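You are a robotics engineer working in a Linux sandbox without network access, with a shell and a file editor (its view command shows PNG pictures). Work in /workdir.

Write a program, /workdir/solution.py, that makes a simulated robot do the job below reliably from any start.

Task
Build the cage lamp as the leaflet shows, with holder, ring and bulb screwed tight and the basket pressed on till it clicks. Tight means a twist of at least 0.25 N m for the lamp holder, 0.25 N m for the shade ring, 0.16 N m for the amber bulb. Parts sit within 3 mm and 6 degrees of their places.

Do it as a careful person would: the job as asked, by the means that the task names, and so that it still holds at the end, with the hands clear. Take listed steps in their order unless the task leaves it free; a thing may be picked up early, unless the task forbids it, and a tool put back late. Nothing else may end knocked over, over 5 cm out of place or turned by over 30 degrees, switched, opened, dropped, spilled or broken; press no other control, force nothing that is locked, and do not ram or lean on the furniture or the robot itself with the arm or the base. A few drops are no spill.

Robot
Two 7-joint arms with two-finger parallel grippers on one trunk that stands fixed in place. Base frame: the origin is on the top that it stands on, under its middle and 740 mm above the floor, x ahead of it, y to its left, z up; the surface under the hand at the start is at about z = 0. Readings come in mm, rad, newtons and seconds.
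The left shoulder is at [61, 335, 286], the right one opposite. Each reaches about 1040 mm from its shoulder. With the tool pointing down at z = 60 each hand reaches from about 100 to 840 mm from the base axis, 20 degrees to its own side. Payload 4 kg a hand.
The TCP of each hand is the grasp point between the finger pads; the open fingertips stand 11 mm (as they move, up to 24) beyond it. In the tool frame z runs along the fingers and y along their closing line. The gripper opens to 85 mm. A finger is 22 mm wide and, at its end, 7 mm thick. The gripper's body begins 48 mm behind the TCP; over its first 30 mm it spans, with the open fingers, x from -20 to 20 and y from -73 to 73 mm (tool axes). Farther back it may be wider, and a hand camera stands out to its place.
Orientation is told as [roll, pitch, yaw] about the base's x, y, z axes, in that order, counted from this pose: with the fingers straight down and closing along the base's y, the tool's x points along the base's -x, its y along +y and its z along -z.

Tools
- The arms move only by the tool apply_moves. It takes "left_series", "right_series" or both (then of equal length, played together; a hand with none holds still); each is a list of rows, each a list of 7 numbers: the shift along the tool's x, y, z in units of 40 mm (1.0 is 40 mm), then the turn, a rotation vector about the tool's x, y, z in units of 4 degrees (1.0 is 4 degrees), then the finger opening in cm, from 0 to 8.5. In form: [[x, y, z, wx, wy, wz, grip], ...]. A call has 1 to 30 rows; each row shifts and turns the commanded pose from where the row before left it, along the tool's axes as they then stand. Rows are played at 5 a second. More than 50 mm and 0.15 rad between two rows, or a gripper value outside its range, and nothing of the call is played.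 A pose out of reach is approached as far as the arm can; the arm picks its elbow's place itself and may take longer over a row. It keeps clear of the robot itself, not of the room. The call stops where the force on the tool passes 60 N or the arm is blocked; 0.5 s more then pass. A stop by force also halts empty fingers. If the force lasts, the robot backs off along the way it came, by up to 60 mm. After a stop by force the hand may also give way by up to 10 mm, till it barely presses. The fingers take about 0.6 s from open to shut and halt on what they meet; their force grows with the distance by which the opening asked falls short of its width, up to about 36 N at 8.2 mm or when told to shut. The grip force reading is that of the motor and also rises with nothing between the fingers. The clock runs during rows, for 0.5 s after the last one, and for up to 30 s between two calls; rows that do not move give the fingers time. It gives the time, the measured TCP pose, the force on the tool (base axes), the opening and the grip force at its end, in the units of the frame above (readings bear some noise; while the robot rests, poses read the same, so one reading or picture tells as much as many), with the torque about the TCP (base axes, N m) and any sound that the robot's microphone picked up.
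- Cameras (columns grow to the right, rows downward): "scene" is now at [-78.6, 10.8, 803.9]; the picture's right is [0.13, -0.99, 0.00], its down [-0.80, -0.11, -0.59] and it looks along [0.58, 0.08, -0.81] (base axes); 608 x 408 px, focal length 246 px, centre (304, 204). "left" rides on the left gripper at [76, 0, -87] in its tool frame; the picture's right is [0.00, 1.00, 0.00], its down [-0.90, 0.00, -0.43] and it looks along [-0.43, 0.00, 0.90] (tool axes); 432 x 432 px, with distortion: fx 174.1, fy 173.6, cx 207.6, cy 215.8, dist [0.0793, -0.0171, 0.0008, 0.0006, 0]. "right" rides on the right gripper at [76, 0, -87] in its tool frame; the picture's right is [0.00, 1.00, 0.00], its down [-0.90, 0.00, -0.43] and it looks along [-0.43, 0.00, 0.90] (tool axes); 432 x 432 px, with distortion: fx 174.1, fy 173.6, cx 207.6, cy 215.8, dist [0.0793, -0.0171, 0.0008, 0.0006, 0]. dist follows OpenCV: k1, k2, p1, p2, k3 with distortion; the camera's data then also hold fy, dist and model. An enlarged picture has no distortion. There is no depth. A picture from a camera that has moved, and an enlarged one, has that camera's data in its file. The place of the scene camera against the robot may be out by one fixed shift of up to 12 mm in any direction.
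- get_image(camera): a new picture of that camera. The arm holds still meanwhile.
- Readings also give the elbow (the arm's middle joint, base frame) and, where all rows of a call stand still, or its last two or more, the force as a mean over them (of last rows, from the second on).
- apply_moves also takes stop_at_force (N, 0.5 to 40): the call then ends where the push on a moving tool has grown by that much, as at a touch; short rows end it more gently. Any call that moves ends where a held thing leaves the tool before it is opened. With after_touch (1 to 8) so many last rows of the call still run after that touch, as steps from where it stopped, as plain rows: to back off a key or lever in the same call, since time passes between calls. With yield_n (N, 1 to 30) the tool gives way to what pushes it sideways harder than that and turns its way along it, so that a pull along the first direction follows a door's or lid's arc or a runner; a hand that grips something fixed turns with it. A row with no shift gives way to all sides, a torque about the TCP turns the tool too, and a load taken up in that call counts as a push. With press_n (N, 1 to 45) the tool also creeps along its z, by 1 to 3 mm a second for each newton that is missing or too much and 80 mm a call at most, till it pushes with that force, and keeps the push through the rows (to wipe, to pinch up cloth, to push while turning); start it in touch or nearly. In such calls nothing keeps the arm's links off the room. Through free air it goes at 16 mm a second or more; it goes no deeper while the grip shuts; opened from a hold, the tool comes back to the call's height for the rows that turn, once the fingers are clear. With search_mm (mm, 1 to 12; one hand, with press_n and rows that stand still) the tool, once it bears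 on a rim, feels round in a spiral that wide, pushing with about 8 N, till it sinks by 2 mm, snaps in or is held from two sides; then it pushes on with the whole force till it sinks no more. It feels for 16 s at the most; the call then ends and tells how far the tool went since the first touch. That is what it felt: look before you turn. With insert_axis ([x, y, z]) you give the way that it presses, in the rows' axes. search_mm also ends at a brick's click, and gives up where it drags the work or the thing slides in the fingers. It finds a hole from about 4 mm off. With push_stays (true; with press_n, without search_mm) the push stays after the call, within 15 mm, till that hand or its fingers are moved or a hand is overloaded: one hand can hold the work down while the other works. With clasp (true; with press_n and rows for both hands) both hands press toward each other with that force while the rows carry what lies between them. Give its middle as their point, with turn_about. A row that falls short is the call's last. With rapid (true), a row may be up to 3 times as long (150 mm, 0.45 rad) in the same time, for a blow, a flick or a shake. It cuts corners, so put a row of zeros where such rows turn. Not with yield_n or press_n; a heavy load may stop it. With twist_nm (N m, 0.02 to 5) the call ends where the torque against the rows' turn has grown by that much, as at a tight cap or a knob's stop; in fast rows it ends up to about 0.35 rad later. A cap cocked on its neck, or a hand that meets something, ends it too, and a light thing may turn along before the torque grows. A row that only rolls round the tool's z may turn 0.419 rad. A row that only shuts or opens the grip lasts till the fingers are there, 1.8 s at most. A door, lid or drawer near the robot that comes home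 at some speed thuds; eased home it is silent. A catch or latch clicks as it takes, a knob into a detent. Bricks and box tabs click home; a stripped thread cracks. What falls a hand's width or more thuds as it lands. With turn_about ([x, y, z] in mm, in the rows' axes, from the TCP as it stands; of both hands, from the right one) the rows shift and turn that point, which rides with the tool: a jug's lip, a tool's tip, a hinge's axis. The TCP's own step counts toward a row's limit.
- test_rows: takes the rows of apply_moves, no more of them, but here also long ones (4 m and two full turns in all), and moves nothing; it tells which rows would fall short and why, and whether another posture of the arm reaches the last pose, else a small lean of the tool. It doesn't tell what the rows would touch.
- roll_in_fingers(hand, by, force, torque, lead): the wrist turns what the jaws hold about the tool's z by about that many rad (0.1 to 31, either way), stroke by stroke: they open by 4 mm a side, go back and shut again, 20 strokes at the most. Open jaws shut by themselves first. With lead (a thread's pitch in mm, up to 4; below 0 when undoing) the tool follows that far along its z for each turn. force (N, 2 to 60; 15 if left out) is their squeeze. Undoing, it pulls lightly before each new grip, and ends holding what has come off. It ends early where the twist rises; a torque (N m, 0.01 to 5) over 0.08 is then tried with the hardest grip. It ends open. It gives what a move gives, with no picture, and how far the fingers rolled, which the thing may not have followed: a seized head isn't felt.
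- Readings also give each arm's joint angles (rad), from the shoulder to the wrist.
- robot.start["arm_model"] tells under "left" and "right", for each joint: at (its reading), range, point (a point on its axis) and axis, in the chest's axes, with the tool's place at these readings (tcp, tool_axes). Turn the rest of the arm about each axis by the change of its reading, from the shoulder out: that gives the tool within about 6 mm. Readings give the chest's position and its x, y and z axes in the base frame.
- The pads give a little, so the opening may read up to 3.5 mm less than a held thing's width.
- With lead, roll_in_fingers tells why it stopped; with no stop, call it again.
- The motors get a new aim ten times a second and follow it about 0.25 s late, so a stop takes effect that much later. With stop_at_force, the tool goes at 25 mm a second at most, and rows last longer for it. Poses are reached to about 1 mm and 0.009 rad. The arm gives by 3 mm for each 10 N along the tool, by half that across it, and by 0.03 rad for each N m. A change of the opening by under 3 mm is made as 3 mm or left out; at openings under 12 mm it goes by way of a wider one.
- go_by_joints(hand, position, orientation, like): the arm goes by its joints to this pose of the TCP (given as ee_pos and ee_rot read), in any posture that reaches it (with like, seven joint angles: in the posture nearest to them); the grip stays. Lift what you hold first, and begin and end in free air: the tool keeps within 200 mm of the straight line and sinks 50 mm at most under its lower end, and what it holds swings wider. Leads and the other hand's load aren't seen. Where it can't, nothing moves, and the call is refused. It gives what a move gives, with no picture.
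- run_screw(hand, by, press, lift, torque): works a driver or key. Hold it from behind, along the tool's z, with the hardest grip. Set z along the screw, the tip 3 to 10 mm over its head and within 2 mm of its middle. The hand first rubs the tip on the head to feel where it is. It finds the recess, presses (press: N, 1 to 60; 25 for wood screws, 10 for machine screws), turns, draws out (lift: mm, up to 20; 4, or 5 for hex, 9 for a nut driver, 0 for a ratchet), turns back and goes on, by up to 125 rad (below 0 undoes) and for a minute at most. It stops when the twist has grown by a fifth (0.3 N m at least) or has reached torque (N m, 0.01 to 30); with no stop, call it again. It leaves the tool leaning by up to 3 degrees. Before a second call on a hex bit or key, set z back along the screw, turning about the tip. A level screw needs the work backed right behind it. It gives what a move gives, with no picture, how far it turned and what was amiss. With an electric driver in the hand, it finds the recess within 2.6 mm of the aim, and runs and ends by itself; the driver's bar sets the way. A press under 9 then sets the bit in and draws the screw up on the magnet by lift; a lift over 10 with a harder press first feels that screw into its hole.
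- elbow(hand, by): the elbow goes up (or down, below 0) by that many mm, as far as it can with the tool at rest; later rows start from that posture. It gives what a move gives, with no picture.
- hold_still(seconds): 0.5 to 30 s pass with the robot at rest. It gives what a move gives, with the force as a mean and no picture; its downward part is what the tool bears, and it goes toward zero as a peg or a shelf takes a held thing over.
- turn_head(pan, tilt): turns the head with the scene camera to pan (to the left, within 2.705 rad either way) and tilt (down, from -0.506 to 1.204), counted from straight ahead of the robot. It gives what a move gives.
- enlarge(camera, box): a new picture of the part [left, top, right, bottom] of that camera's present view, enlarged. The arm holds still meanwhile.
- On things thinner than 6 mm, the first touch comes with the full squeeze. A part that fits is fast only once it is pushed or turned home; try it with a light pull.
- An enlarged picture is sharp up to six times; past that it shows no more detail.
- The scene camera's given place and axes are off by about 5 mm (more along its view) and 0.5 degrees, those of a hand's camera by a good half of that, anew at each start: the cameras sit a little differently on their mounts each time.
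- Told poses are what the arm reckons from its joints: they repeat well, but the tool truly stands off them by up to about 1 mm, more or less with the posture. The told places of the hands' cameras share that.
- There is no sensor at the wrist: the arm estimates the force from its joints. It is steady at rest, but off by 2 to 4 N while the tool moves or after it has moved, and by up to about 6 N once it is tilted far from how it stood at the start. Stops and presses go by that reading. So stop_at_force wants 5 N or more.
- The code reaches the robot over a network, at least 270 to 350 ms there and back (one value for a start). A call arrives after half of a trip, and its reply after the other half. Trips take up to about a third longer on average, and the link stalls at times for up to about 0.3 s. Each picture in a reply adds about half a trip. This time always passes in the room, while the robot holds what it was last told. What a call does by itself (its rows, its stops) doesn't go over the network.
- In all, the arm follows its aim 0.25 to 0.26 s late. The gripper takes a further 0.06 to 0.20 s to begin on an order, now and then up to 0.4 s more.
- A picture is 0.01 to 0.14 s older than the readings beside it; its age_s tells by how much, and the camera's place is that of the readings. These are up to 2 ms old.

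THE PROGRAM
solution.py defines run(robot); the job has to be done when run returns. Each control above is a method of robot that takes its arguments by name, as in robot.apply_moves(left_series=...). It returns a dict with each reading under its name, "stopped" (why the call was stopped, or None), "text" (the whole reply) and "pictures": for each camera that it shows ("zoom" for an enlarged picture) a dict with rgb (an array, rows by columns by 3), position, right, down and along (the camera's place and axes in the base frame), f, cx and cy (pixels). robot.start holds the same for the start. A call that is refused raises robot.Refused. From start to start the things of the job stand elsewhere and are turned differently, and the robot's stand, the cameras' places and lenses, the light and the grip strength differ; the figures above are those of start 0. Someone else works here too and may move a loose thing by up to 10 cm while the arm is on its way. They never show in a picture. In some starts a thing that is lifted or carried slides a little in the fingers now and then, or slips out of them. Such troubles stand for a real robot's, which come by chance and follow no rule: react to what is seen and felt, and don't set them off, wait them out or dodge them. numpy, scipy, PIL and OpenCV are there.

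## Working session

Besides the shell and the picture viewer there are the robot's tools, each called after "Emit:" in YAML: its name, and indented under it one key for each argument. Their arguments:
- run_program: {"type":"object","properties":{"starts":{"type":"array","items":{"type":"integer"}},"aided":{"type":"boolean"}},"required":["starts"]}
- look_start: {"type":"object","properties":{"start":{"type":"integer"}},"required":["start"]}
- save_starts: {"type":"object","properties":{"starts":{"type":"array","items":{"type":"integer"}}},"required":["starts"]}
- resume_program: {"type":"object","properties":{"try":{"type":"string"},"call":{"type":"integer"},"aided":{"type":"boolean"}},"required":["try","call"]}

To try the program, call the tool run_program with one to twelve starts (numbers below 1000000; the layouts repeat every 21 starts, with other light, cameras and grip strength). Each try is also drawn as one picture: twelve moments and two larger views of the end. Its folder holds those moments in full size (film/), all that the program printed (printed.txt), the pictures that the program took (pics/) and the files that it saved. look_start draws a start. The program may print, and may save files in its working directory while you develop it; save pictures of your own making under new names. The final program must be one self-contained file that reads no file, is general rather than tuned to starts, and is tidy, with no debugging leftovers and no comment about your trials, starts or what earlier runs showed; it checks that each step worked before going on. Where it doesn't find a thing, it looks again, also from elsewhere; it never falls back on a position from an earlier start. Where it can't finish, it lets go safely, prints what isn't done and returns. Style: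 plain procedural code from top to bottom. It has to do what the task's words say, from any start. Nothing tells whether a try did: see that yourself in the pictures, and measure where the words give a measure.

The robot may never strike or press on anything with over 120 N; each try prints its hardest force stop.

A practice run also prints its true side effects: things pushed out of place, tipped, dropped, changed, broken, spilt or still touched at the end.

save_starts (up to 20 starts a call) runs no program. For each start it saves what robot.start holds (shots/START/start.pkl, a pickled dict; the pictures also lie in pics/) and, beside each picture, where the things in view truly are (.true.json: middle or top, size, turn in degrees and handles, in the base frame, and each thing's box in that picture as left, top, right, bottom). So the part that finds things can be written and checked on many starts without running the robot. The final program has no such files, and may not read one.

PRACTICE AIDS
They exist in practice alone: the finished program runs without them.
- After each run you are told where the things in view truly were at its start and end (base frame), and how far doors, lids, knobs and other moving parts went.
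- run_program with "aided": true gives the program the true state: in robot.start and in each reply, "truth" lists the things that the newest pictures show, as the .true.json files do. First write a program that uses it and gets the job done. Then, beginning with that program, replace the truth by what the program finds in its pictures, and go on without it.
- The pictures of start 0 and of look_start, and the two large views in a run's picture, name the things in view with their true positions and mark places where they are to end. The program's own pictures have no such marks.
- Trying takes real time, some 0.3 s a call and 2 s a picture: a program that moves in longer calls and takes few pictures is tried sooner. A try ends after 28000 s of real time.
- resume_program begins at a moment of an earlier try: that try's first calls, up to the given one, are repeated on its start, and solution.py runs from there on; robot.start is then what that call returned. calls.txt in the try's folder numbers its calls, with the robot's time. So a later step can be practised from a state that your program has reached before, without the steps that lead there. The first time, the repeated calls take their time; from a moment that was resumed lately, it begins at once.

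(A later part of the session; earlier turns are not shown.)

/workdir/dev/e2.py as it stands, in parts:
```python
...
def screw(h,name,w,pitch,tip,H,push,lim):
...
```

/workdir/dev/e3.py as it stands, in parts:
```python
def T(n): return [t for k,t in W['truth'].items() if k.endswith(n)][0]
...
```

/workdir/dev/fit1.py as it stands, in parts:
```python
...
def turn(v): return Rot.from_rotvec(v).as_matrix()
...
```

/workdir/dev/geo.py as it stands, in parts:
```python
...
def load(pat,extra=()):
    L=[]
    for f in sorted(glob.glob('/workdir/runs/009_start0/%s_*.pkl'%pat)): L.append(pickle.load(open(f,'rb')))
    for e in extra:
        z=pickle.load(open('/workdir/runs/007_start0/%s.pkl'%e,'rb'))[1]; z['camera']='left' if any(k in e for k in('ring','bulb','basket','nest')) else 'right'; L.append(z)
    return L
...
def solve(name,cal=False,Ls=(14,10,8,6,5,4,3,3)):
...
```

View /tmp/m.png

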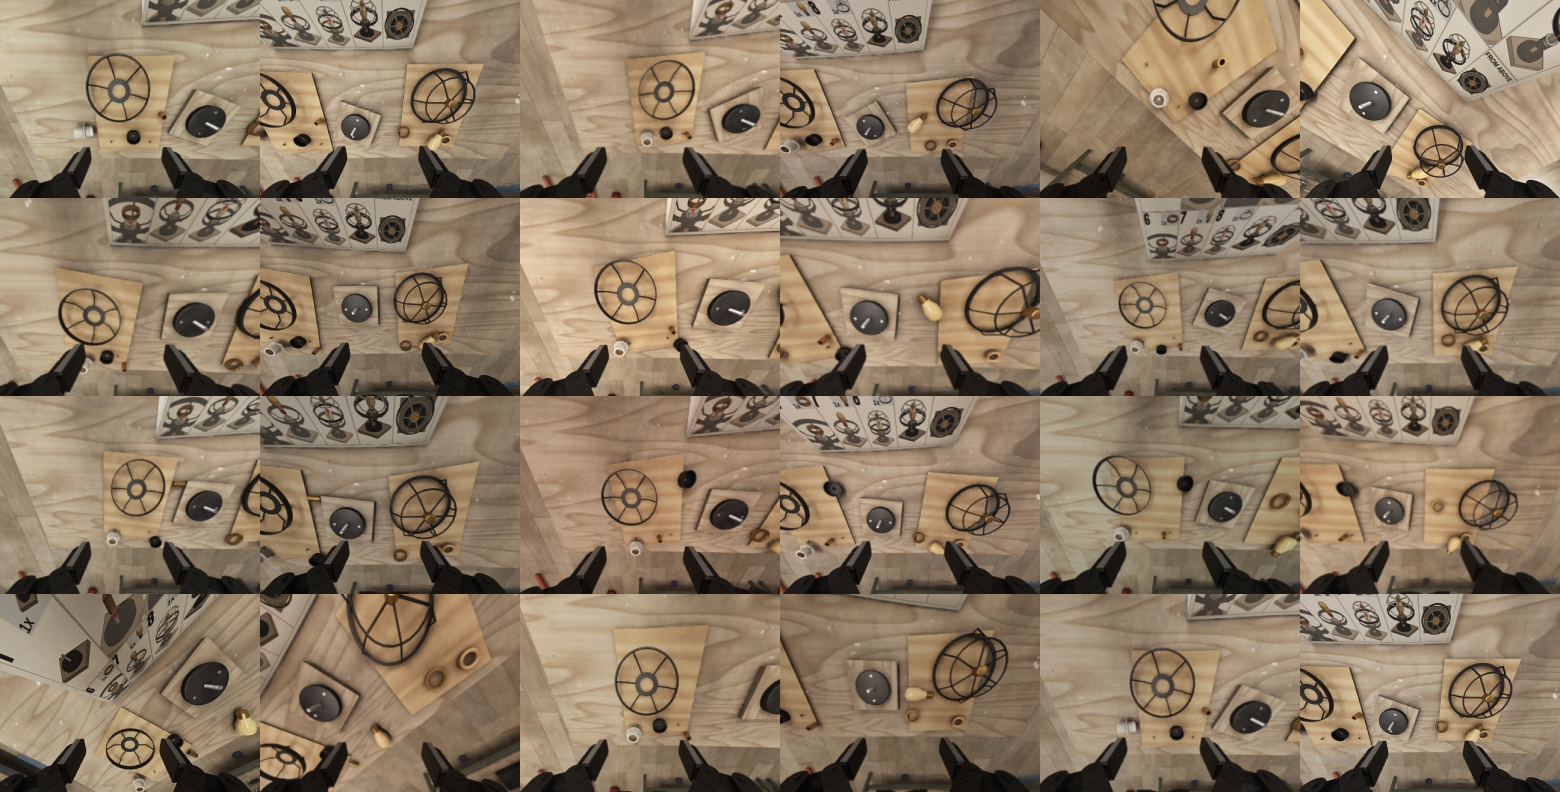

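```bash
cd /workdir && cat > /tmp/v.py <<'E'
import sys; sys.path.insert(0,'dev')
from fit1 import *
import json
out={}
def proj(pic,P):
    C=np.array([pic['right'],pic['down'],pic['along']],float).T
    v=(np.asarray(P,float)-pic['position'])@C
    K=np.array([[pic['f'],0,pic['cx']-.5],[0,pic.get('fy',pic['f']),pic['cy']-.5],[0,0,1]])
    return cv2.projectPoints(v.reshape(-1,1,3),np.zeros(3),np.zeros(3),K,np.array(pic.get('dist',[0]*5),float))[0][:,0]
def samp(pic,P):
    u=np.round(proj(pic,P)).astype(int); h,w=pic['rgb'].shape[:2]
    ok=(u[:,0]>=0)&(u[:,0]<w)&(u[:,1]>=0)&(u[:,1]<(h if w>500 else 225))
    return np.log(pic['rgb'][u[ok,1],u[ok,0]].astype(float)+4)
def ft(c): return np.c_[c.mean(1),c[:,0]-c[:,2],c[:,1]-(c[:,0]+c[:,2])/2]
rng=np.random.default_rng(0)
for s in range(23):
    S=pickle.load(open(f'shots/{s}/start.pkl','rb'))
    d={}
    for c in ['scene','left','right']:
        for t in json.load(open(f'shots/{s}/pics/000_{c}.true.json'))['things']: d[t['name']]=t
    for c in ['scene','left','right']:
        pic=S['pictures'][c]
        G=np.c_[rng.uniform(100,650,3000),rng.uniform(-500,500,3000),np.zeros(3000)]
        ref=np.median(ft(samp(pic,G)),0)
        free=np.ones(len(G),bool); on=np.zeros(len(G),bool)
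        for n,t in d.items():
            l=(G-t['centre'])@turn([0,0,np.radians(t['yaw'])]); m=(np.abs(l[:,:2])-np.array(t['size'][:2])/2).max(1)
            if 'board' in n: on|=m<-15
            else: on&=m>15
            free&=m>20
        for n,t in d.items():
            if 'board' not in n:
                l=(G-t['centre'])@turn([0,0,np.radians(t['yaw'])]); on&=(np.abs(l[:,:2])-np.array(t['size'][:2])/2).max(1)>20
        def add(k,P):
            v=samp(pic,P)
            if len(v)>len(P)*.2: out.setdefault((k,c=='scene'),[]).append(np.median(ft(v),0)-ref)
        add('table',G[free]); add('board',G[on]); out.setdefault(('ref',c=='scene'),[]).append(ref)
        a=np.linspace(0,6.28,20); ci=np.c_[np.cos(a),np.sin(a),a*0]
        for n,r,dz in [('lamp base',25,-3),('holder cup',12,0),('lamp holder',16,8),('brass stem',2,0),('shade ring',23,3),('amber bulb',6,0)]:
            if n in d: add(n,np.array(d[n]['centre'])+ci*r+[0,0,dz])
for k,v in sorted(out.items()):
    v=np.array(v); print(k,len(v),*[np.percentile(v[:,i],[10,50,90]).round(2) for i in range(3)])
E
python3 /tmp/v.py; python3 - <<'E'
import pickle,glob,numpy as np
for f in sorted(glob.glob('/workdir/runs/009_start0/*.pkl'))[:12]:
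    z=pickle.load(open(f,'rb')); print(f[-14:],z['camera'],np.median(z['rgb'].reshape(-1,3),0),z['f'])
E
```

```text
('amber bulb', False) 6 [0.3  0.32 0.38] [0.04 0.06 0.09] [0.05 0.06 0.07]
('amber bulb', True) 23 [0.05 0.23 0.35] [0.01 0.11 0.21] [0.04 0.07 0.08]
('board', False) 42 [0.03 0.07 0.13] [0.1  0.13 0.16] [0.03 0.03 0.03]
('board', True) 23 [0.02 0.04 0.12] [0.13 0.15 0.17] [0.03 0.03 0.03]
('brass stem', False) 20 [-1.05 -0.57  0.14] [0.33 0.62 0.75] [0.07 0.09 0.12]
('brass stem', True) 23 [-0.96 -0.61  0.14] [0.11 0.55 0.8 ] [0.02 0.05 0.14]
('holder cup', False) 17 [-1.65 -1.24 -0.76] [-0.25 -0.22 -0.09] [-0.04 -0.03 -0.02]
('holder cup', True) 23 [-1.77 -1.58 -1.39] [-0.19 -0.12  0.07] [-0.04 -0.02 -0.  ]
('lamp base', False) 44 [-1.15 -0.84 -0.49] [-0.24 -0.22 -0.2 ] [-0.04 -0.03 -0.03]
('lamp base', True) 23 [-1.13 -1.03 -0.91] [-0.22 -0.21 -0.2 ] [-0.04 -0.03 -0.02]
('lamp holder', False) 9 [0.07 0.19 0.26] [-0.21 -0.18 -0.11] [-0.02 -0.01 -0.01]
('lamp holder', True) 23 [-0.03  0.2   0.29] [-0.18 -0.17 -0.1 ] [-0.02 -0.01 -0.  ]
('ref', False) 46 [4.83 4.94 5.03] [0.28 0.31 0.4 ] [0.02 0.03 0.04]
('ref', True) 23 [4.89 4.97 5.06] [0.27 0.29 0.35] [0.02 0.02 0.03]
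('shade ring', False) 13 [-0.83 -0.52 -0.18] [0.35 0.46 0.61] [0.05 0.07 0.1 ]
('shade ring', True) 23 [-0.9  -0.58 -0.27] [0.19 0.4  0.69] [0.01 0.04 0.09]
('table', False) 46 [0.   0.04 0.07] [-0.03 -0.02 -0.01] [-0. -0. -0.]
('table', True) 23 [-0.03  0.01  0.04] [-0.02 -0.01 -0.  ] [-0. -0.  0.]
se_-170_20.pkl left [172. 153. 129.] 652.0
ase_-90_35.pkl left [170. 151. 128.] 657.7
ase_-90_60.pkl left [161. 143. 120.] 652.0
0/base_0_5.pkl left [156. 139. 119.] 652.0
base_90_35.pkl left [140. 122. 103.] 652.0
base_90_60.pkl right [156. 136. 114.] 652.0
ket_-30_55.pkl left [154. 133. 102.] 610.7
ket_-90_65.pkl left [147. 127. 100.] 605.8
basket_0_5.pkl left [173. 146. 112.] 605.8
sket_90_30.pkl left [148. 127. 101.] 605.8
ulb_-90_50.pkl left [159. 136. 105.] 876.0
bulb_90_35.pkl left [156. 128.  94.] 865.8
```

```bash
cd /workdir && cat > dev/p1.py <<'E'
"""Build the cage lamp: stem, cup, holder, crown, ring, bulb and basket, in that order.

Lengths are in mm and angles in rad. A pose is a pair (origin, axes) in the base frame; a part's origin is the
middle of its underside, its z is its axis and its x points along a spoke (on the lamp: toward a screw).
"""
import cv2
import numpy as np
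from scipy.optimize import least_squares
from scipy.spatial.transform import Rotation as Rot

HANDS = ("left", "right")
UP = np.array([0.0, 0.0, 1.0])
DOWN_TOOL = np.diag([-1.0, 1.0, -1.0])
CAMERA_AT = np.array([76.0, 0.0, -87.0])
BOARD_TOP = 9.0
BLACK, WHITE, BRASS, AMBER, WOOD = range(5)

# The turned things, each as closed outlines of (radius, height) with their material.
PROFILES = {
    "lamp": [(BLACK, [(0, 20), (55, 20), (55, 39.5), (52.5, 42), (0, 42)]),
             (WHITE, [(0, 42), (4.9, 42), (4.9, 87), (4.1, 90), (0, 90)])],
    "stem": [(BRASS, [(6.6, 0), (10, 0), (10, 36), (6.6, 36), (5.5, 33.6), (5.5, 2.4)])],
    "cup": [(BLACK, [(5.5, 0), (26, 0), (26, 23), (23.4, 23), (22.5, 3), (5.5, 3)])],
    "holder": [(WHITE, [(0, 0), (19.5, 0), (19.5, 27), (27.6, 27), (27.6, 30), (20.2, 30), (20.2, 54), (18.5, 58),
                        (15, 58), (13.8, 56), (13.8, 34), (0, 34)])],
    "crown": [(BLACK, [(20.8, 0), (36.1, 0), (36.1, 2.1), (20.8, 2.1)]),
              (BLACK, [(86.3, 27.5), (88.8, 27.5), (88.8, 42.9), (86.3, 42.9)])],
    "ring": [(BRASS, [(21.7, 0), (27, 0), (27, 13), (21.7, 13), (20.4, 10.1), (20.4, 2.9)])],
    "bulb": [(BRASS, [(0, 0), (5, 0), (12.6, 7.6), (12.6, 26.6), (0, 26.6)]),
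             (AMBER, [(0, 26.6), (12.6, 26.6), (14.1, 35.8), (22.6, 55.9), (22.6, 82), (19.1, 90.9), (11.2, 96.9),
                      (0, 99)])],
    "basket": [(BLACK, [(89.5, 0), (93.2, 0), (93.2, 11.8), (85, 11.8), (85, 8), (89.5, 8)]),
               (BLACK, [(68, 82), (68, 84), (67, 85), (65, 85), (64, 84), (64, 82), (65, 81), (67, 81)]),
               (BRASS, [(0, 81), (12, 81), (12, 102), (10, 104), (0, 104)])],
    "peg": [(BRASS, [(0, 0), (3.5, 0), (3.5, 12), (0, 12)])],
    "nest": [(WOOD, [(14.5, 0), (22.5, 0), (22.5, 18), (14.5, 18)])],
}
# The path of each of the six wire spokes.
SPOKES = {"crown": [(36, 2), (62, 5), (87, 29)], "basket": [(90, 11), (95, 45), (66, 83), (12, 85)]}
# The flat-sided things, as half their width and their corners (y, z) seen from the side.
BLOCKS = {
    "lamp": (80, [(-80, 0), (80, 0), (80, 20), (-80, 20)]),
    "board": (120, [(-160, 0), (160, 0), (160, 9), (-160, 9)]),
    "leaflet": (220, [(-110, 0), (110, 0), (70, 275), (45, 275)]),
}
# The tilts in degrees at which a loose part comes to rest.
RESTS = {"lamp": (0,), "stem": (0, 50, 90), "cup": (0, 18, 90, 180), "holder": (0, 71, 107, 180), "crown": (0, 180),
         "ring": (0, 14), "bulb": (90, 75, 105, 0), "basket": (0,)}

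W = {}


class Trouble(Exception):
    """A step did not work."""


# ---------------------------------------------------------------- geometry

def unit(v):
    v = np.asarray(v, float)
    return v / np.maximum(np.linalg.norm(v, axis=-1, keepdims=True), 1e-9)


def turn(vector):
    return Rot.from_rotvec(vector).as_matrix()


def about_z(angle):
    return turn(UP * angle)


def angle_between(A, B):
    return Rot.from_matrix(A.T @ B).magnitude()


def compose(a, b):
    return a[0] + a[1] @ b[0], a[1] @ b[1]


def inverse(pose):
    return -pose[0] @ pose[1], pose[1].T


def place(pose, points):
    return pose[0] + np.asarray(points, float) @ pose[1].T


def local(pose, points):
    return (points - pose[0]) @ pose[1]


def tilt(pose):
    return np.arccos(np.clip(pose[1][2, 2], -1, 1))


def heading(pose):
    return np.arctan2(pose[1][1, 0], pose[1][0, 0])


def grid(centre, reach, pitch):
    """Points of a level square grid within reach of the centre."""
    steps = np.arange(-int(reach / pitch), int(reach / pitch) + 1) * pitch
    x, y = [a.ravel() for a in np.meshgrid(steps, steps)]
    return (centre + np.c_[x, y, 0 * x])[np.hypot(x, y) <= reach + 1e-6]


def along(corners, pitch):
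    """Evenly spaced points on the line through the corners."""
    corners = np.asarray(corners, float)
    return np.vstack([np.linspace(a, b, int(np.ceil(np.linalg.norm(b - a) / pitch)) + 1)
                      for a, b in zip(corners, corners[1:])])


def make_shape(outlines, wires):
    """Tables over (radius, height), in quarter mm: material, distance to the thing, and that with its spokes."""
    loops = [np.array(loop, float) for _, loop in outlines]
    corners = np.vstack(loops)
    radius, height = corners.max(0)
    paint = np.zeros((int(height + 80) * 4, int(radius + 50) * 4), np.uint8)
    for (material, _), loop in zip(outlines, loops):
        loop = np.where(loop[:, :1] == 0, loop - [2, 0], loop)
        cv2.fillPoly(paint, [np.round((loop + [0, 40]) * 4).astype(np.int32)], material + 1)
    bulk = paint.copy()
    for wire in wires:
        cv2.polylines(bulk, [np.round((np.array(wire) + [0, 40]) * 4).astype(np.int32)], False, 1, 16)
    outside, inside, around = [cv2.distanceTransform(mask.astype(np.uint8), cv2.DIST_L2, 5) / 4
                               for mask in (paint == 0, paint > 0, bulk == 0)]
    middle = (height + corners[:, 1].min()) / 2
    return dict(outlines=outlines, wires=wires, loops=loops, corners=corners, paint=paint, middle=UP * middle,
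                skin=outside - np.maximum(inside - 0.25, 0), bulk=around - inside,
                size=np.linalg.norm(corners - [0, middle], axis=1).max())


def lookup(table, points):
    """A shape's table at points in the shape's frame; past the table's rim the rest of the way is added."""
    r, z = np.hypot(points[..., 0], points[..., 1]) * 4, (points[..., 2] + 40) * 4
    col, row = np.minimum(r, table.shape[1] - 1), np.clip(z, 0, table.shape[0] - 1)
    return table[(row + 0.5).astype(int), (col + 0.5).astype(int)] + np.hypot(r - col, z - row) / 4


def kind(name):
    return name.split()[-1]


def middle(name, pose):
    return place(pose, W["shapes"][kind(name)]["middle"]) if kind(name) in W["shapes"] else pose[0]


def lowest(name, pose):
    """The height of a turned thing's lowest point."""
    corners = W["shapes"][name]["corners"]
    return pose[0][2] + (corners[:, 1] * np.cos(tilt(pose)) - corners[:, 0] * np.sin(tilt(pose))).min()


def distance(name, pose, points):
    """How far the points are from a thing."""
    inner = local(pose, points)
    far = np.full(points.shape[:-1], np.inf)
    if kind(name) in W["shapes"]:
        far = lookup(W["shapes"][kind(name)]["bulk"], inner)
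    if kind(name) in BLOCKS:
        half, side = BLOCKS[kind(name)]
        normals = unit((np.roll(side, -1, 0) - side)[:, ::-1] * [1, -1])
        across = (inner[..., 1:] @ normals.T - (normals * side).sum(1)).max(-1)
        far = np.minimum(far, np.maximum(across, np.abs(inner[..., 0]) - half))
    return far


def finger_reach(width):
    """How far the fingertips stand beyond the TCP at an opening."""
    return np.sqrt(56.7 ** 2 - (width / 2 - 5.5) ** 2) - 32


def hand_blocks(width):
    """The hand as blocks of eight corners in the tool frame: eight for the fingers, then palm, camera and wrist."""
    tip, y = finger_reach(width), width / 2
    finger = [(tip, -11, 11, y, y + 7), (tip - 12, -11, 11, y, y + 12), (tip - 38, -11, 11, y, y + 14),
              (tip - 55, -20, 20, y - 4, y + 31), (-94, -20, 20, 0, 66)]
    pairs = [(a, b, side) for side in (1, -1) for a, b in zip(finger, finger[1:])]
    for front, back, *span in ((-50, -98, -30, 30, -36, 36), (-80, -126, -52, 107, -21, 21),
                               (-126, -182, -42, 85, -45, 45), (-182, -310, -42, 42, -42, 42)):
        pairs.append(((front, *span), (back, *span), 1))
    return np.array([[(x, side * y, z) for z, x0, x1, y0, y1 in (a, b) for x in (x0, x1) for y in (y0, y1)]
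                     for a, b, side in pairs])


# ---------------------------------------------------------------- readings

def call(control, **args):
    reply = getattr(W["robot"], control)(**args)
    if "left_ee_pos" in reply:
        W["now"] = reply
    return reply


def tool(hand):
    return (np.array(W["now"][hand + "_ee_pos"], float),
            Rot.from_euler("xyz", W["now"][hand + "_ee_rot"]).as_matrix() @ DOWN_TOOL)


def joints(hand):
    return np.array(W["now"][hand + "_joint angles"], float)


def opening(hand):
    return W["now"][hand + "_gripper_width"]


E
cat > dev/p2.py <<'E'
# ---------------------------------------------------------------- pictures

def make_view(camera, raw):
    """A picture with its camera's pose, set right by what is known of the camera's mount."""
    told = (np.array(raw["position"], float),
            Rot.from_matrix(np.array([raw["right"], raw["down"], raw["along"]], float).T).as_matrix())
    return dict(camera=camera, rgb=raw["rgb"], f=raw["f"], centre=np.array([raw["cx"], raw["cy"]]) - 0.5, told=told,
                eye=compose(told, W["mount"][camera]), clear=np.ones(raw["rgb"].shape[:2], np.uint8))


def project(view, points):
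    v = local(view["eye"], np.asarray(points, float))
    return v[..., :2] / np.maximum(v[..., 2:], 1.0) * view["f"] + view["centre"]


def sample(image, pixels):
    pixels = np.clip(pixels, -9, 9999).astype(np.float32)
    flat = pixels.reshape(len(pixels), -1, 2)
    values = cv2.remap(image, flat[..., 0], flat[..., 1], cv2.INTER_LINEAR)
    return values.reshape(pixels.shape[:-1] + image.shape[2:])


def colours(rgb):
    """Lightness, warmth and greenness of each pixel."""
    r, g, b = np.moveaxis(np.log(cv2.GaussianBlur(rgb.astype(np.float32), (0, 0), 0.7) + 4), 2, 0)
    return np.dstack([(r + g + b) / 3, r - b, g - (r + b) / 2])


def table_colour(view):
    """The camera's own rendering of the wooden top, against which all colours are judged."""
    pixels = project(view, grid(np.array([380.0, 0, 0]), 400, 8))
    return np.median(sample(colours(view["rgb"]), pixels)[sample(view["clear"], pixels) > 0], 0)


def ramp(value, none, full):
    return np.clip((value - none) / (full - none), 0, 1)


def prepare(view):
    """Add how much each pixel looks like each material, and the smoothed picture in which edges are sought."""
    reference = W["table"][view["camera"]]
    light, warm, green = np.moveaxis(colours(view["rgb"]) - reference, 2, 0)
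    view["looks"] = np.array([
        ramp(light, -0.2, -0.55) * ramp(warm, 0.3, 0.1) * ramp(warm, -0.65, -0.45),
        ramp(warm, -0.07, -0.13) * ramp(light, -0.6, -0.3),
        ramp(warm, 0.24, 0.36) * ramp(green, -0.06, 0.0),
        ramp(light + 4 * green - 0.9 * warm, 0.17, 0.32) * ramp(warm, -0.1, -0.04),
        ramp(warm + 2 * green, 0.06, 0.14) * ramp(light, -0.5, -0.3)], np.float32)
    view["smooth"] = cv2.GaussianBlur(view["rgb"].astype(np.float32) / (0.8 * np.exp(reference[0])), (0, 0), 0.9)
    return view


def hand_view(hand, point=None, half=0.0):
    """A picture by a hand's camera: all of its view, or the part within half mm of a point."""
    box = [0, 0, 432, 432]
    if point is not None:
        lens = W["lens"][hand]
        v = local(compose(tool(hand), lens["pose"]), point)
        slope = v[:2] / max(v[2], 1.0)
        square = slope @ slope
        radial = 1 + lens["dist"][0] * min(square, 3) + lens["dist"][1] * min(square, 3) ** 2
        side = int(np.clip(half * lens["f"] / max(v[2], 1.0) * np.sqrt(1 + square), 36, 216))
        x, y = np.clip(slope * radial * lens["f"] + lens["centre"], side, 432 - side).astype(int)
        box = [int(x - side), int(y - side), int(x + side), int(y + side)]
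    view = make_view(hand, call("enlarge", camera=hand, box=box)["pictures"]["zoom"])
    for block in hand_blocks(opening(hand))[:9]:
        hide(view, place(tool(hand), block))
    if hand not in W["table"]:
        W["table"][hand] = table_colour(view)
    return prepare(view)


def hide(view, points):
    """Mark the part of a picture that a convex thing covers."""
    hull = cv2.convexHull(np.round(np.clip(project(view, points), -9000, 9000)).astype(np.int32))
    cv2.fillConvexPoly(view["clear"], hull, 0)


def scene_view():
    """The whole work place from the head, pieced together from enlarged pictures."""
    view = make_view("scene", call("get_image", camera="scene")["pictures"]["scene"])
    W["table"].setdefault("scene", table_colour(view))
    size = np.array(view["rgb"].shape[1::-1])
    pixels = project(view, grid(np.array([480.0, 0, 30]), 540, 20))
    low, high = np.clip(pixels.min(0), 0, size), np.clip(pixels.max(0), 0, size)
    tile = size * min(1.0, ((high - low) / size).max() / 2.8)
    scale = size[0] / tile[0]
    canvas = cv2.resize(view["rgb"], None, fx=scale, fy=scale, interpolation=cv2.INTER_LINEAR)
    f, centre = view["f"] * scale, (view["centre"] + 0.5) * scale - 0.5
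    counts = np.ceil((high - low) / tile * 1.03).astype(int)
    for top in np.linspace(low[1], high[1] - tile[1], counts[1]):
        for left in np.linspace(low[0], high[0] - tile[0], counts[0]):
            box = [int(max(v, 0)) for v in (left, top, left + tile[0], top + tile[1])]
            piece = make_view("scene", call("enlarge", camera="scene", box=box)["pictures"]["zoom"])
            ratio = f / piece["f"]
            cv2.warpAffine(piece["rgb"], np.c_[np.eye(2) * ratio, centre - piece["centre"] * ratio],
                           canvas.shape[1::-1], canvas, borderMode=cv2.BORDER_TRANSPARENT)
    view.update(rgb=canvas, f=f, centre=centre, clear=np.ones(canvas.shape[:2], np.uint8))
    return prepare(view)


# ---------------------------------------------------------------- finding things by their colours

def sheet(corner, across, up, material):
    """Template of a rectangle: points inside its border, and points just outside."""
    points = []
    for inset in (5, 25, -5, -14):
        u, v = inset / np.linalg.norm(across), inset / np.linalg.norm(up)
        frame = np.array([(u, v), (1 - u, v), (1 - u, 1 - v), (u, 1 - v), (u, v)])
        points.append(along(corner + frame @ np.array([across, up], float), 16))
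    inside = np.vstack(points[:2])
    return inside, np.full(len(inside), material), np.vstack(points[2:])


def template(name, eye):
    """Points on a thing with their materials, and points just beside it, as seen from an eye in its frame."""
    if kind(name) == "board":
        return sheet((-120, -160, BOARD_TOP), (240, 0, 0), (0, 320, 0), WOOD)
    if name == "leaflet":
        sheets = sheet((-210, -97, 2), (420, 0, 0), (0, 152, 263), WHITE), sheet((-210, -97, 2), (420, 0, 0),
                                                                                 (0, 194, 0), WHITE)
        return [np.concatenate(both) for both in zip(*sheets)]
    shape = W["shapes"][kind(name)]
    size, sight = shape["size"], unit(shape["middle"] - eye)
    screen = Rot.align_vectors([sight], [UP])[0].as_matrix()
    spots = shape["middle"] + grid(np.zeros(3), size * 1.15 + 6, min(size / 8, 3.7)) @ screen.T
    rays = spots[:, None] + unit(spots - eye)[:, None] * np.arange(-size - 6, size + 6, 1.3)[:, None]
    skin = lookup(shape["skin"], rays)
    gap = skin.min(1)
    on, beside = gap < -0.4, (gap > 2.5) & (gap < 7.5)
    inside = rays[on, (skin[on] < -0.4).argmax(1)]
    return inside, lookup(shape["paint"], inside).round().astype(int) - 1, rays[beside, skin[beside].argmin(1)]


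def match(view, pattern, axes, origins, most=150):
    """For each origin, how well a template agrees with the picture, from -1 to 1."""
    inside, materials, outside = pattern
    chance = np.random.default_rng(0)
    some = chance.permutation(len(inside))[:most]
    inside, materials, outside = inside[some], materials[some], chance.permutation(outside)[:most]
    shifts = local(view["eye"], origins).astype(np.float32)
    v = shifts[:, None] + (np.vstack([inside, outside]) @ axes.T @ view["eye"][1]).astype(np.float32)
    pixels = v[..., :2] / np.maximum(v[..., 2:], 1) * np.float32(view["f"]) + (view["centre"] + 0.5).astype(np.float32)
    x, y = pixels[..., 0].astype(np.int32), pixels[..., 1].astype(np.int32)
    height, width = view["clear"].shape
    seen = (x >= 0) & (x < width) & (y >= 0) & (y < height)
    index = np.where(seen, y * width + x, 0)
    seen &= view["clear"].ravel()[index] > 0
    looks, count = view["looks"].reshape(5, -1), len(inside)
    good = (looks[materials, index[:, :count]] * seen[:, :count]).sum(1)
    bad = (np.max([looks[m][index[:, count:]] for m in set(materials)], 0) * seen[:, count:]).sum(1)
    return (good / np.maximum(seen[:, :count].sum(1), 0.6 * count)
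            - bad / np.maximum(seen[:, count:].sum(1), 0.3 * len(outside)))


def rests(name):
    """The poses in which a thing may lie with its middle over the origin."""
    if kind(name) in ("board", "leaflet"):
        return [(np.zeros(3), about_z(a)) for a in np.radians(np.arange(0, 360 if name == "leaflet" else 180, 6))]
    poses = []
    for lean in RESTS[name]:
        for bearing in range(0, 360, 15 if lean > 30 else 60) if lean % 180 else (0,):
            axes = about_z(np.radians(bearing)) @ turn([0, np.radians(lean), 0])
            origin = -axes @ W["shapes"][name]["middle"]
            origin[2] = 0 if name == "lamp" else BOARD_TOP / 2 - lowest(name, (np.zeros(3), axes))
            poses.append((origin, axes))
    return poses


def scores(view, name, poses, spots, most=150):
    """The match of each of the poses, shifted to each of the spots."""
    mean = spots.mean(0)
    return np.array([match(view, template(name, local((origin + mean, axes), view["eye"][0])), axes, origin + spots,
                           most) for origin, axes in poses])


def search(view, name, centre, reach, count=3):
    """The best places for a thing within reach of a point; for each, its poses there as (match, pose), best first."""
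    poses = rests(name)
    pitch = 5 if kind(name) in W["shapes"] else 12
    spots = grid(centre * [1, 1, 0], reach, pitch)
    for other, limit in (("lamp", 70), ("leaflet", 90)):
        if other in W["poses"] and other != name:
            spots = spots[np.linalg.norm(spots - W["poses"][other][0], axis=1) > limit]
    if not len(spots):
        return []
    inside, materials, _ = template(name, local((poses[0][0] + spots.mean(0), poses[0][1]), view["eye"][0]))
    hint = match(view, (inside, materials, inside[:1] + UP * 5000), poses[0][1], poses[0][0] + spots, 40)
    spots = spots[np.argsort(-hint)[:6000 if len(poses) < 30 else 3000]]
    rough = scores(view, name, poses, spots, 40).max(0)
    places = []
    for _ in range(count):
        spot = spots[rough.argmax()]
        rough[np.linalg.norm(spots - spot, axis=1) < pitch * 8] = -2
        near = grid(spot, pitch * 2, pitch / 3)
        fine = scores(view, name, poses, near)
        found = [(row.max(), (origin + near[row.argmax()], axes)) for row, (origin, axes) in zip(fine, poses)]
        places.append(sorted(found, key=lambda f: -f[0]))
    return sorted(places, key=lambda found: -found[0][0])


def nudge(view, name, pose, reach):
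    """The best match within reach of a pose, and the pose there."""
    turns = (0,) if kind(name) in W["shapes"] else np.radians(np.arange(-4, 4.5))
    poses = [(pose[0], about_z(a) @ pose[1]) for a in turns]
    shifts = grid(np.zeros(3), reach, reach / 8)
    table = scores(view, name, poses, shifts, 300) - 0.03 * (np.linalg.norm(shifts, axis=1) / reach) ** 2
    i, j = np.unravel_index(table.argmax(), table.shape)
    return table[i, j], (poses[i][0] + shifts[j], poses[i][1])


# ---------------------------------------------------------------- measuring things by their edges

def outline(shape, eye, pitch):
    """The visible edges of a turned shape from an eye in its frame, as points and tangents."""
    radial, bearing = np.hypot(*eye[:2]) + 1e-6, np.arctan2(eye[1], eye[0])
    rows = []
    for loop in shape["loops"]:
        runs = np.roll(loop, -1, 0) - loop
        normals = unit(runs[:, ::-1] * [1, -1])
        for i, (r, z) in enumerate(loop):
            if r > 0:
                a = np.linspace(0, 2 * np.pi, max(12, int(2 * np.pi * r / pitch)), endpoint=False)
                before, after = [n[0] * (radial * np.cos(a - bearing) - r) + n[1] * (eye[2] - z) > 0
                                 for n in (normals[i - 1], normals[i])]
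                a = a[(before != after) | (before & (normals[i - 1] @ normals[i] < 0.8))]
                rows.append(np.c_[a, np.tile([r, z, 0, 1, 0], (len(a), 1))])
            count = int(np.linalg.norm(runs[i]) / pitch + 0.5)
            if normals[i, 0] > 0.05 and count:
                cosine = (r - normals[i, 1] * (eye[2] - z) / normals[i, 0]) / radial
                spots = loop[i] + (np.arange(count)[:, None] + 0.5) / count * runs[i]
                for side in (1, -1) if abs(cosine) < 1 else ():
                    rows.append(np.c_[np.full(count, bearing + side * np.arccos(cosine)), spots,
                                      np.tile([runs[i, 0], 0, runs[i, 1]], (count, 1))])
    rows = np.vstack(rows)
    spin = turn(np.outer(rows[:, 0], UP))
    points = np.einsum("nij,nj->ni", spin, np.c_[rows[:, 1], 0 * rows[:, 1], rows[:, 2]])
    tangents = np.einsum("nij,nj->ni", spin, unit(rows[:, 3:]))
    steps = np.r_[np.arange(0.6, 12, 0.6), np.arange(12, 2 * shape["size"] + 12, 1.2)]
    free = lookup(shape["skin"], points[:, None] + unit(eye - points)[:, None] * steps[:, None]).min(1) > -0.2
    return points[free], tangents[free]


def find_edges(view, pixels, normals, span):
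    """How far along each normal the likeliest edge lies, in pixels, and how strong it is."""
    steps = np.arange(-span - 2, span + 3)
    lines = pixels[:, None] + normals[:, None] * steps[:, None]
    profile = np.mean([sample(view["smooth"], lines + k * (normals[:, ::-1] * [1, -1])[:, None])
                       for k in (-1.5, 0, 1.5)], 0)
    slope = np.linalg.norm(profile[:, 2:] - profile[:, :-2], axis=2) / 2
    left, mid, right = slope[:, :-2], slope[:, 1:-1], slope[:, 2:]
    peaks = (mid >= left) & (mid > right) & (sample(view["clear"], lines)[:, 2:-2] > 0)
    best = (peaks * mid / (mid + 0.04) * np.exp(-0.5 * (steps[2:-2] / (0.6 * span)) ** 2)).argmax(1)
    a, b, c, found = [values[np.arange(len(best)), best] for values in (left, mid, right, peaks)]
    return steps[best + 2] + np.clip(0.5 * (a - c) / np.minimum(a - 2 * b + c, -1e-6), -0.5, 0.5), b * found


def fit(view, name, pose, spread, frame=np.eye(3), start=3.0):
    """Bring a thing's outline onto the picture's edges; returns the share of it that lies on edges, and the pose.

    spread says how far it may shift along and turn about the frame's axes; start is the first search's width in mm.
    """
    shape, spread = W["shapes"][name], np.maximum(spread, 1e-5)
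    scale = view["f"] / np.linalg.norm(middle(name, pose) - view["eye"][0])
    inner = cv2.erode(view["clear"], np.ones((9, 9), np.uint8), borderValue=0)
    total, share = np.zeros(6), 0.0
    for span in np.geomspace(max(start * scale, 4), 3, 8).round().astype(int):
        points, tangents = outline(shape, local(pose, view["eye"][0]), max(shape["size"] / 25, 3 / scale))
        points, tangents = place(pose, points), tangents @ pose[1].T
        seen = sample(inner, project(view, points)) > 0
        if seen.sum() < 20:
            return 0.0, pose
        points, tangents = points[seen], tangents[seen]
        pixels = project(view, points)
        normals = unit(project(view, points + 0.1 * tangents) - pixels)[:, ::-1] * [1, -1]
        offsets, strength = find_edges(view, pixels, normals, span)
        pivot = middle(name, pose)
        moves = [axis + 0 * points for axis in frame.T] + [np.cross(axis, points - pivot) for axis in frame.T]
        slopes = np.array([((project(view, points + 0.001 * m) - pixels) * normals).sum(1) * 1000 for m in moves]).T
        trust = strength ** 2 / (strength ** 2 + 0.02 ** 2)
        step = np.zeros(6)
        for _ in range(4):
            weights = trust / (1 + ((offsets - slopes @ step) / (0.3 * span)) ** 2) ** 2 / 4
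            step = np.linalg.solve(slopes.T * weights @ slopes + np.diag(spread ** -2.0),
                                   slopes.T @ (weights * offsets) - total / spread ** 2)
        total += step
        spin = turn(frame @ step[3:])
        pose = pivot + frame @ step[:3] + spin @ (pose[0] - pivot), spin @ pose[1]
        share = np.mean(trust * np.exp(-0.5 * ((offsets - slopes @ step) / max(1.2, 0.35 * scale)) ** 2))
    return share, pose


def with_spokes(view, name, pose):
    """The pose turned about its axis so that x points along a spoke, or on the lamp toward a screw."""
    count = 2 if name == "lamp" else 6
    wire = along([(34, 42), (36, 42)] if name == "lamp" else SPOKES[name], 3)
    angles = np.radians(np.arange(360))
    pixels = project(view, place(pose, np.stack([np.outer(np.cos(angles), wire[:, 0]),
                                                 np.outer(np.sin(angles), wire[:, 0]),
                                                 np.tile(wire[:, 1], (360, 1))], -1)))
    seen = sample(view["clear"], pixels) > 0
    light = sample(view["smooth"], pixels).mean(-1)
    light = ((light - np.median(light[seen] if seen.any() else light)) * seen).mean(1).reshape(count, -1).mean(0)
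    light = sum(np.roll(light, k) * (3 - abs(k)) for k in range(-2, 3))
    return pose[0], pose[1] @ about_z(angles[light.argmax() if name == "lamp" else light.argmin()])


E
cat > dev/off.py <<'E'
import pickle,glob,sys,time,json
exec(open('/workdir/dev/p1.py').read()); exec(open('/workdir/dev/p2.py').read())
def fresh():
    W.clear(); W.update(mount={c:(np.zeros(3),np.eye(3)) for c in HANDS+('scene',)},table={},poses={},shapes=SH)
SH={n:make_shape(o,[SPOKES[n]] if n in SPOKES else []) for n,o in PROFILES.items()}
NAMES={'lamp':'lamp base','stem':'brass stem','cup':'holder cup','holder':'lamp holder','crown':'cage crown','ring':'shade ring','bulb':'amber bulb','basket':'cage basket','leaflet':'cage lamp leaflet','stem board':'lamp stem board','bulb board':'lamp bulb board'}
def tile(ims,cols,out='/tmp/m.png'):
    ims=list(ims); h=max(i.shape[0] for i in ims); w=max(i.shape[1] for i in ims)
    M=np.zeros(((len(ims)+cols-1)//cols*h,cols*w,3),np.uint8)
    for k,i in enumerate(ims): M[k//cols*h:k//cols*h+i.shape[0],k%cols*w:k%cols*w+i.shape[1]]=i
    cv2.imwrite(out,M)
def overlay(view,name,pose,im=None,col=(0,255,0)):
    if im is None: im=np.ascontiguousarray(view['rgb'][:,:,::-1]); im[view['clear']==0]+=np.uint8([40,0,0])
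    if kind(name) in SH: P=outline(W['shapes'][kind(name)],local(pose,view['eye'][0]),max(1.5,5*np.linalg.norm(pose[0]-view['eye'][0])/view['f']))[0]
    else: P=template(name,None)[0]
    for u in project(view,place(pose,P)):
        if np.abs(u).max()<3000: cv2.circle(im,tuple(np.round(u*16).astype(int)),10,col,-1,cv2.LINE_AA,4)
    return im
def maps(view):
    L=view['looks']; cols=np.array([[255,0,0],[255,255,255],[0,0,255],[0,255,255],[0,90,0]],float)
    return np.clip(np.einsum('kij,kc->ijc',L,cols),0,255).astype(np.uint8)
E
cat > /tmp/v.py <<'E'
exec(open('/workdir/dev/off.py').read())
ims=[]
for s in (1,7,12,16,19,20):
    fresh(); P=pickle.load(open(f'runs/012_start{s}/survey.pkl','rb')); T=P[0]['truth']
    v=make_view('scene',P[0]); W['table']['scene']=table_colour(v)
    sc=P[1]['f']/v['f']; canvas=cv2.resize(v['rgb'],None,fx=sc,fy=sc); f=v['f']*sc; centre=(v['centre']+.5)*sc-.5
    for p in P[1:]:
        q=make_view('scene',p); r=f/q['f']; cv2.warpAffine(q['rgb'],np.c_[np.eye(2)*r,centre-q['centre']*r],canvas.shape[1::-1],canvas,borderMode=cv2.BORDER_TRANSPARENT)
    v.update(rgb=canvas,f=f,centre=centre,clear=np.ones(canvas.shape[:2],np.uint8)); prepare(v); im=None
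    out=[]
    for n in ['lamp','leaflet','board','crown','basket','cup','holder','stem','ring','bulb']:
        t=time.time(); F=search(v,n,np.array([480.,0,0]),560); 
        for k in range(2 if n=='board' else 1):
            s0,p=F[k][0]; 
            if n in('board','leaflet'): s0,p=nudge(v,n,p,10)
            nm=n if n!='board' else ('stem board' if p[0][1]<0 else 'bulb board')
            out.append('%s %.2f/%.2f %s t%d/%d%s (%.1fs)'%(n,s0,F[-1 if n=='board' else 1][0][0],(middle(n,p)-T[NAMES[nm]]['centre'])[:2].round().astype(int),np.degrees(tilt(p)),T[NAMES[nm]]['tilt'],' y%d/%d'%(np.degrees(heading(p)),T[NAMES[nm]]['yaw']) if n in('board','leaflet') else '',time.time()-t))
            im=overlay(v,n,p,im); W['poses'][nm]=p
    print(s,'; '.join(out))
    if s in (7,20): ims+=[im[250:900,300:1400:],maps(v)[250:900,300:1400]]
tile([cv2.resize(i,None,fx=.75,fy=.75,interpolation=cv2.INTER_AREA) for i in ims],2)
E
python3 /tmp/v.py
```

```text
1 lamp 0.95/0.33 [-3  8] t0/0 (0.2s); leaflet 0.60/0.27 [-2  6] t0/0 y90/91 (1.0s); board 0.84/0.35 [-8  6] t0/0 y89/90 (0.5s); board 0.79/0.35 [-1  6] t0/0 y88/89 (0.5s); crown 0.66/0.31 [0 5] t0/0 (0.3s); basket 0.64/0.32 [2 8] t0/0 (0.3s); cup 0.83/0.65 [-3  5] t17/0 (0.7s); holder 0.82/0.52 [-5  6] t71/71 (1.1s); stem 0.94/0.76 [2 5] t50/0 (0.9s); ring 0.98/0.42 [1 8] t0/0 (0.3s); bulb 0.52/0.42 [  4 -12] t105/79 (2.3s)
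7 lamp 0.97/0.33 [13 -3] t0/0 (0.2s); leaflet 0.49/0.29 [ 6 -4] t0/0 y45/45 (1.1s); board 0.86/0.31 [10 -3] t0/0 y42/42 (0.5s); board 0.70/0.31 [15  0] t0/0 y36/37 (0.5s); crown 0.75/0.43 [15 -5] t0/0 (0.3s); basket 0.59/0.32 [18  0] t0/0 (0.2s); cup 0.91/0.60 [ 8 -3] t89/0 (0.6s); holder 0.72/0.67 [12 -5] t180/0 (1.0s); stem 0.92/0.77 [ 5 -1] t50/90 (0.9s); ring 0.96/0.55 [11 -3] t14/15 (0.3s); bulb 0.54/0.34 [20  1] t89/90 (2.3s)
12 lamp 0.97/0.40 [ 0 -1] t0/0 (0.1s); leaflet 0.56/0.25 [0 1] t0/0 y-127/52 (1.1s); board 0.74/0.24 [0 1] t0/0 y41/40 (0.5s); board 0.86/0.24 [-3 -2] t0/0 y45/45 (0.5s); crown 0.78/0.39 [ 1 -2] t0/0 (0.3s); basket 0.66/0.41 [4 1] t0/0 (0.2s); cup 0.92/0.60 [-1 -3] t18/0 (0.6s); holder 0.78/0.73 [ 3 -6] t180/0 (1.1s); stem 0.97/0.83 [ 3 -3] t0/0 (0.7s); ring 0.99/0.61 [ 3 -2] t0/0 (0.3s); bulb 0.66/0.41 [-5  0] t89/90 (2.1s)
16 lamp 0.96/0.42 [-11   1] t0/0 (0.1s); leaflet 0.63/0.25 [-10  -3] t0/0 y129/129 (1.2s); board 0.77/0.31 [-10   3] t0/0 y132/131 (0.5s); board 0.80/0.31 [-14  -3] t0/0 y140/141 (0.5s); crown 0.75/0.23 [-8 -3] t0/0 (0.3s); basket 0.67/0.45 [-7  4] t0/0 (0.3s); cup 0.88/0.66 [-24   0] t89/0 (0.7s); holder 0.70/0.68 [-8 -4] t71/71 (1.1s); stem 0.99/0.90 [-9 -1] t0/0 (0.9s); ring 0.99/0.42 [-9  1] t0/0 (0.2s); bulb 0.63/0.43 [-8  0] t89/90 (2.1s)
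19 lamp 0.97/0.49 [-4 -2] t0/0 (0.1s); leaflet 0.54/0.23 [-6 -5] t0/0 y-92/89 (1.1s); board 0.77/0.25 [-2 -2] t0/0 y86/85 (0.5s); board 0.79/0.25 [-11  -4] t0/0 y88/88 (0.5s); crown 0.87/0.41 [-3 -7] t0/0 (0.2s); basket 0.59/0.51 [-2  0] t0/5 (0.2s); cup 0.92/0.56 [-1 -4] t180/0 (0.5s); holder 0.84/0.52 [-7  0] t71/107 (1.0s); stem 0.94/0.91 [-2 -4] t0/0 (0.8s); ring 0.95/0.55 [-9 -3] t14/15 (0.2s); bulb 0.55/0.44 [-2 -3] t89/90 (1.9s)
20 lamp 0.97/0.34 [-3 10] t0/0 (0.1s); leaflet 0.51/0.30 [-3 10] t0/0 y-129/50 (0.9s); board 0.78/0.34 [-1  8] t0/0 y44/43 (0.4s); board 0.83/0.34 [-4  6] t0/0 y44/45 (0.4s); crown 0.86/0.34 [-1  6] t0/0 (0.3s); basket 0.75/0.09 [ 4 12] t0/0 (0.2s); cup 0.94/0.54 [1 6] t0/0 (0.6s); holder 0.91/0.60 [-5  7] t71/108 (0.9s); stem 0.96/0.91 [-1  7] t89/51 (0.8s); ring 0.99/0.59 [ 2 11] t0/0 (0.2s); bulb 0.72/0.57 [-4 11] t89/91 (1.8s)
```

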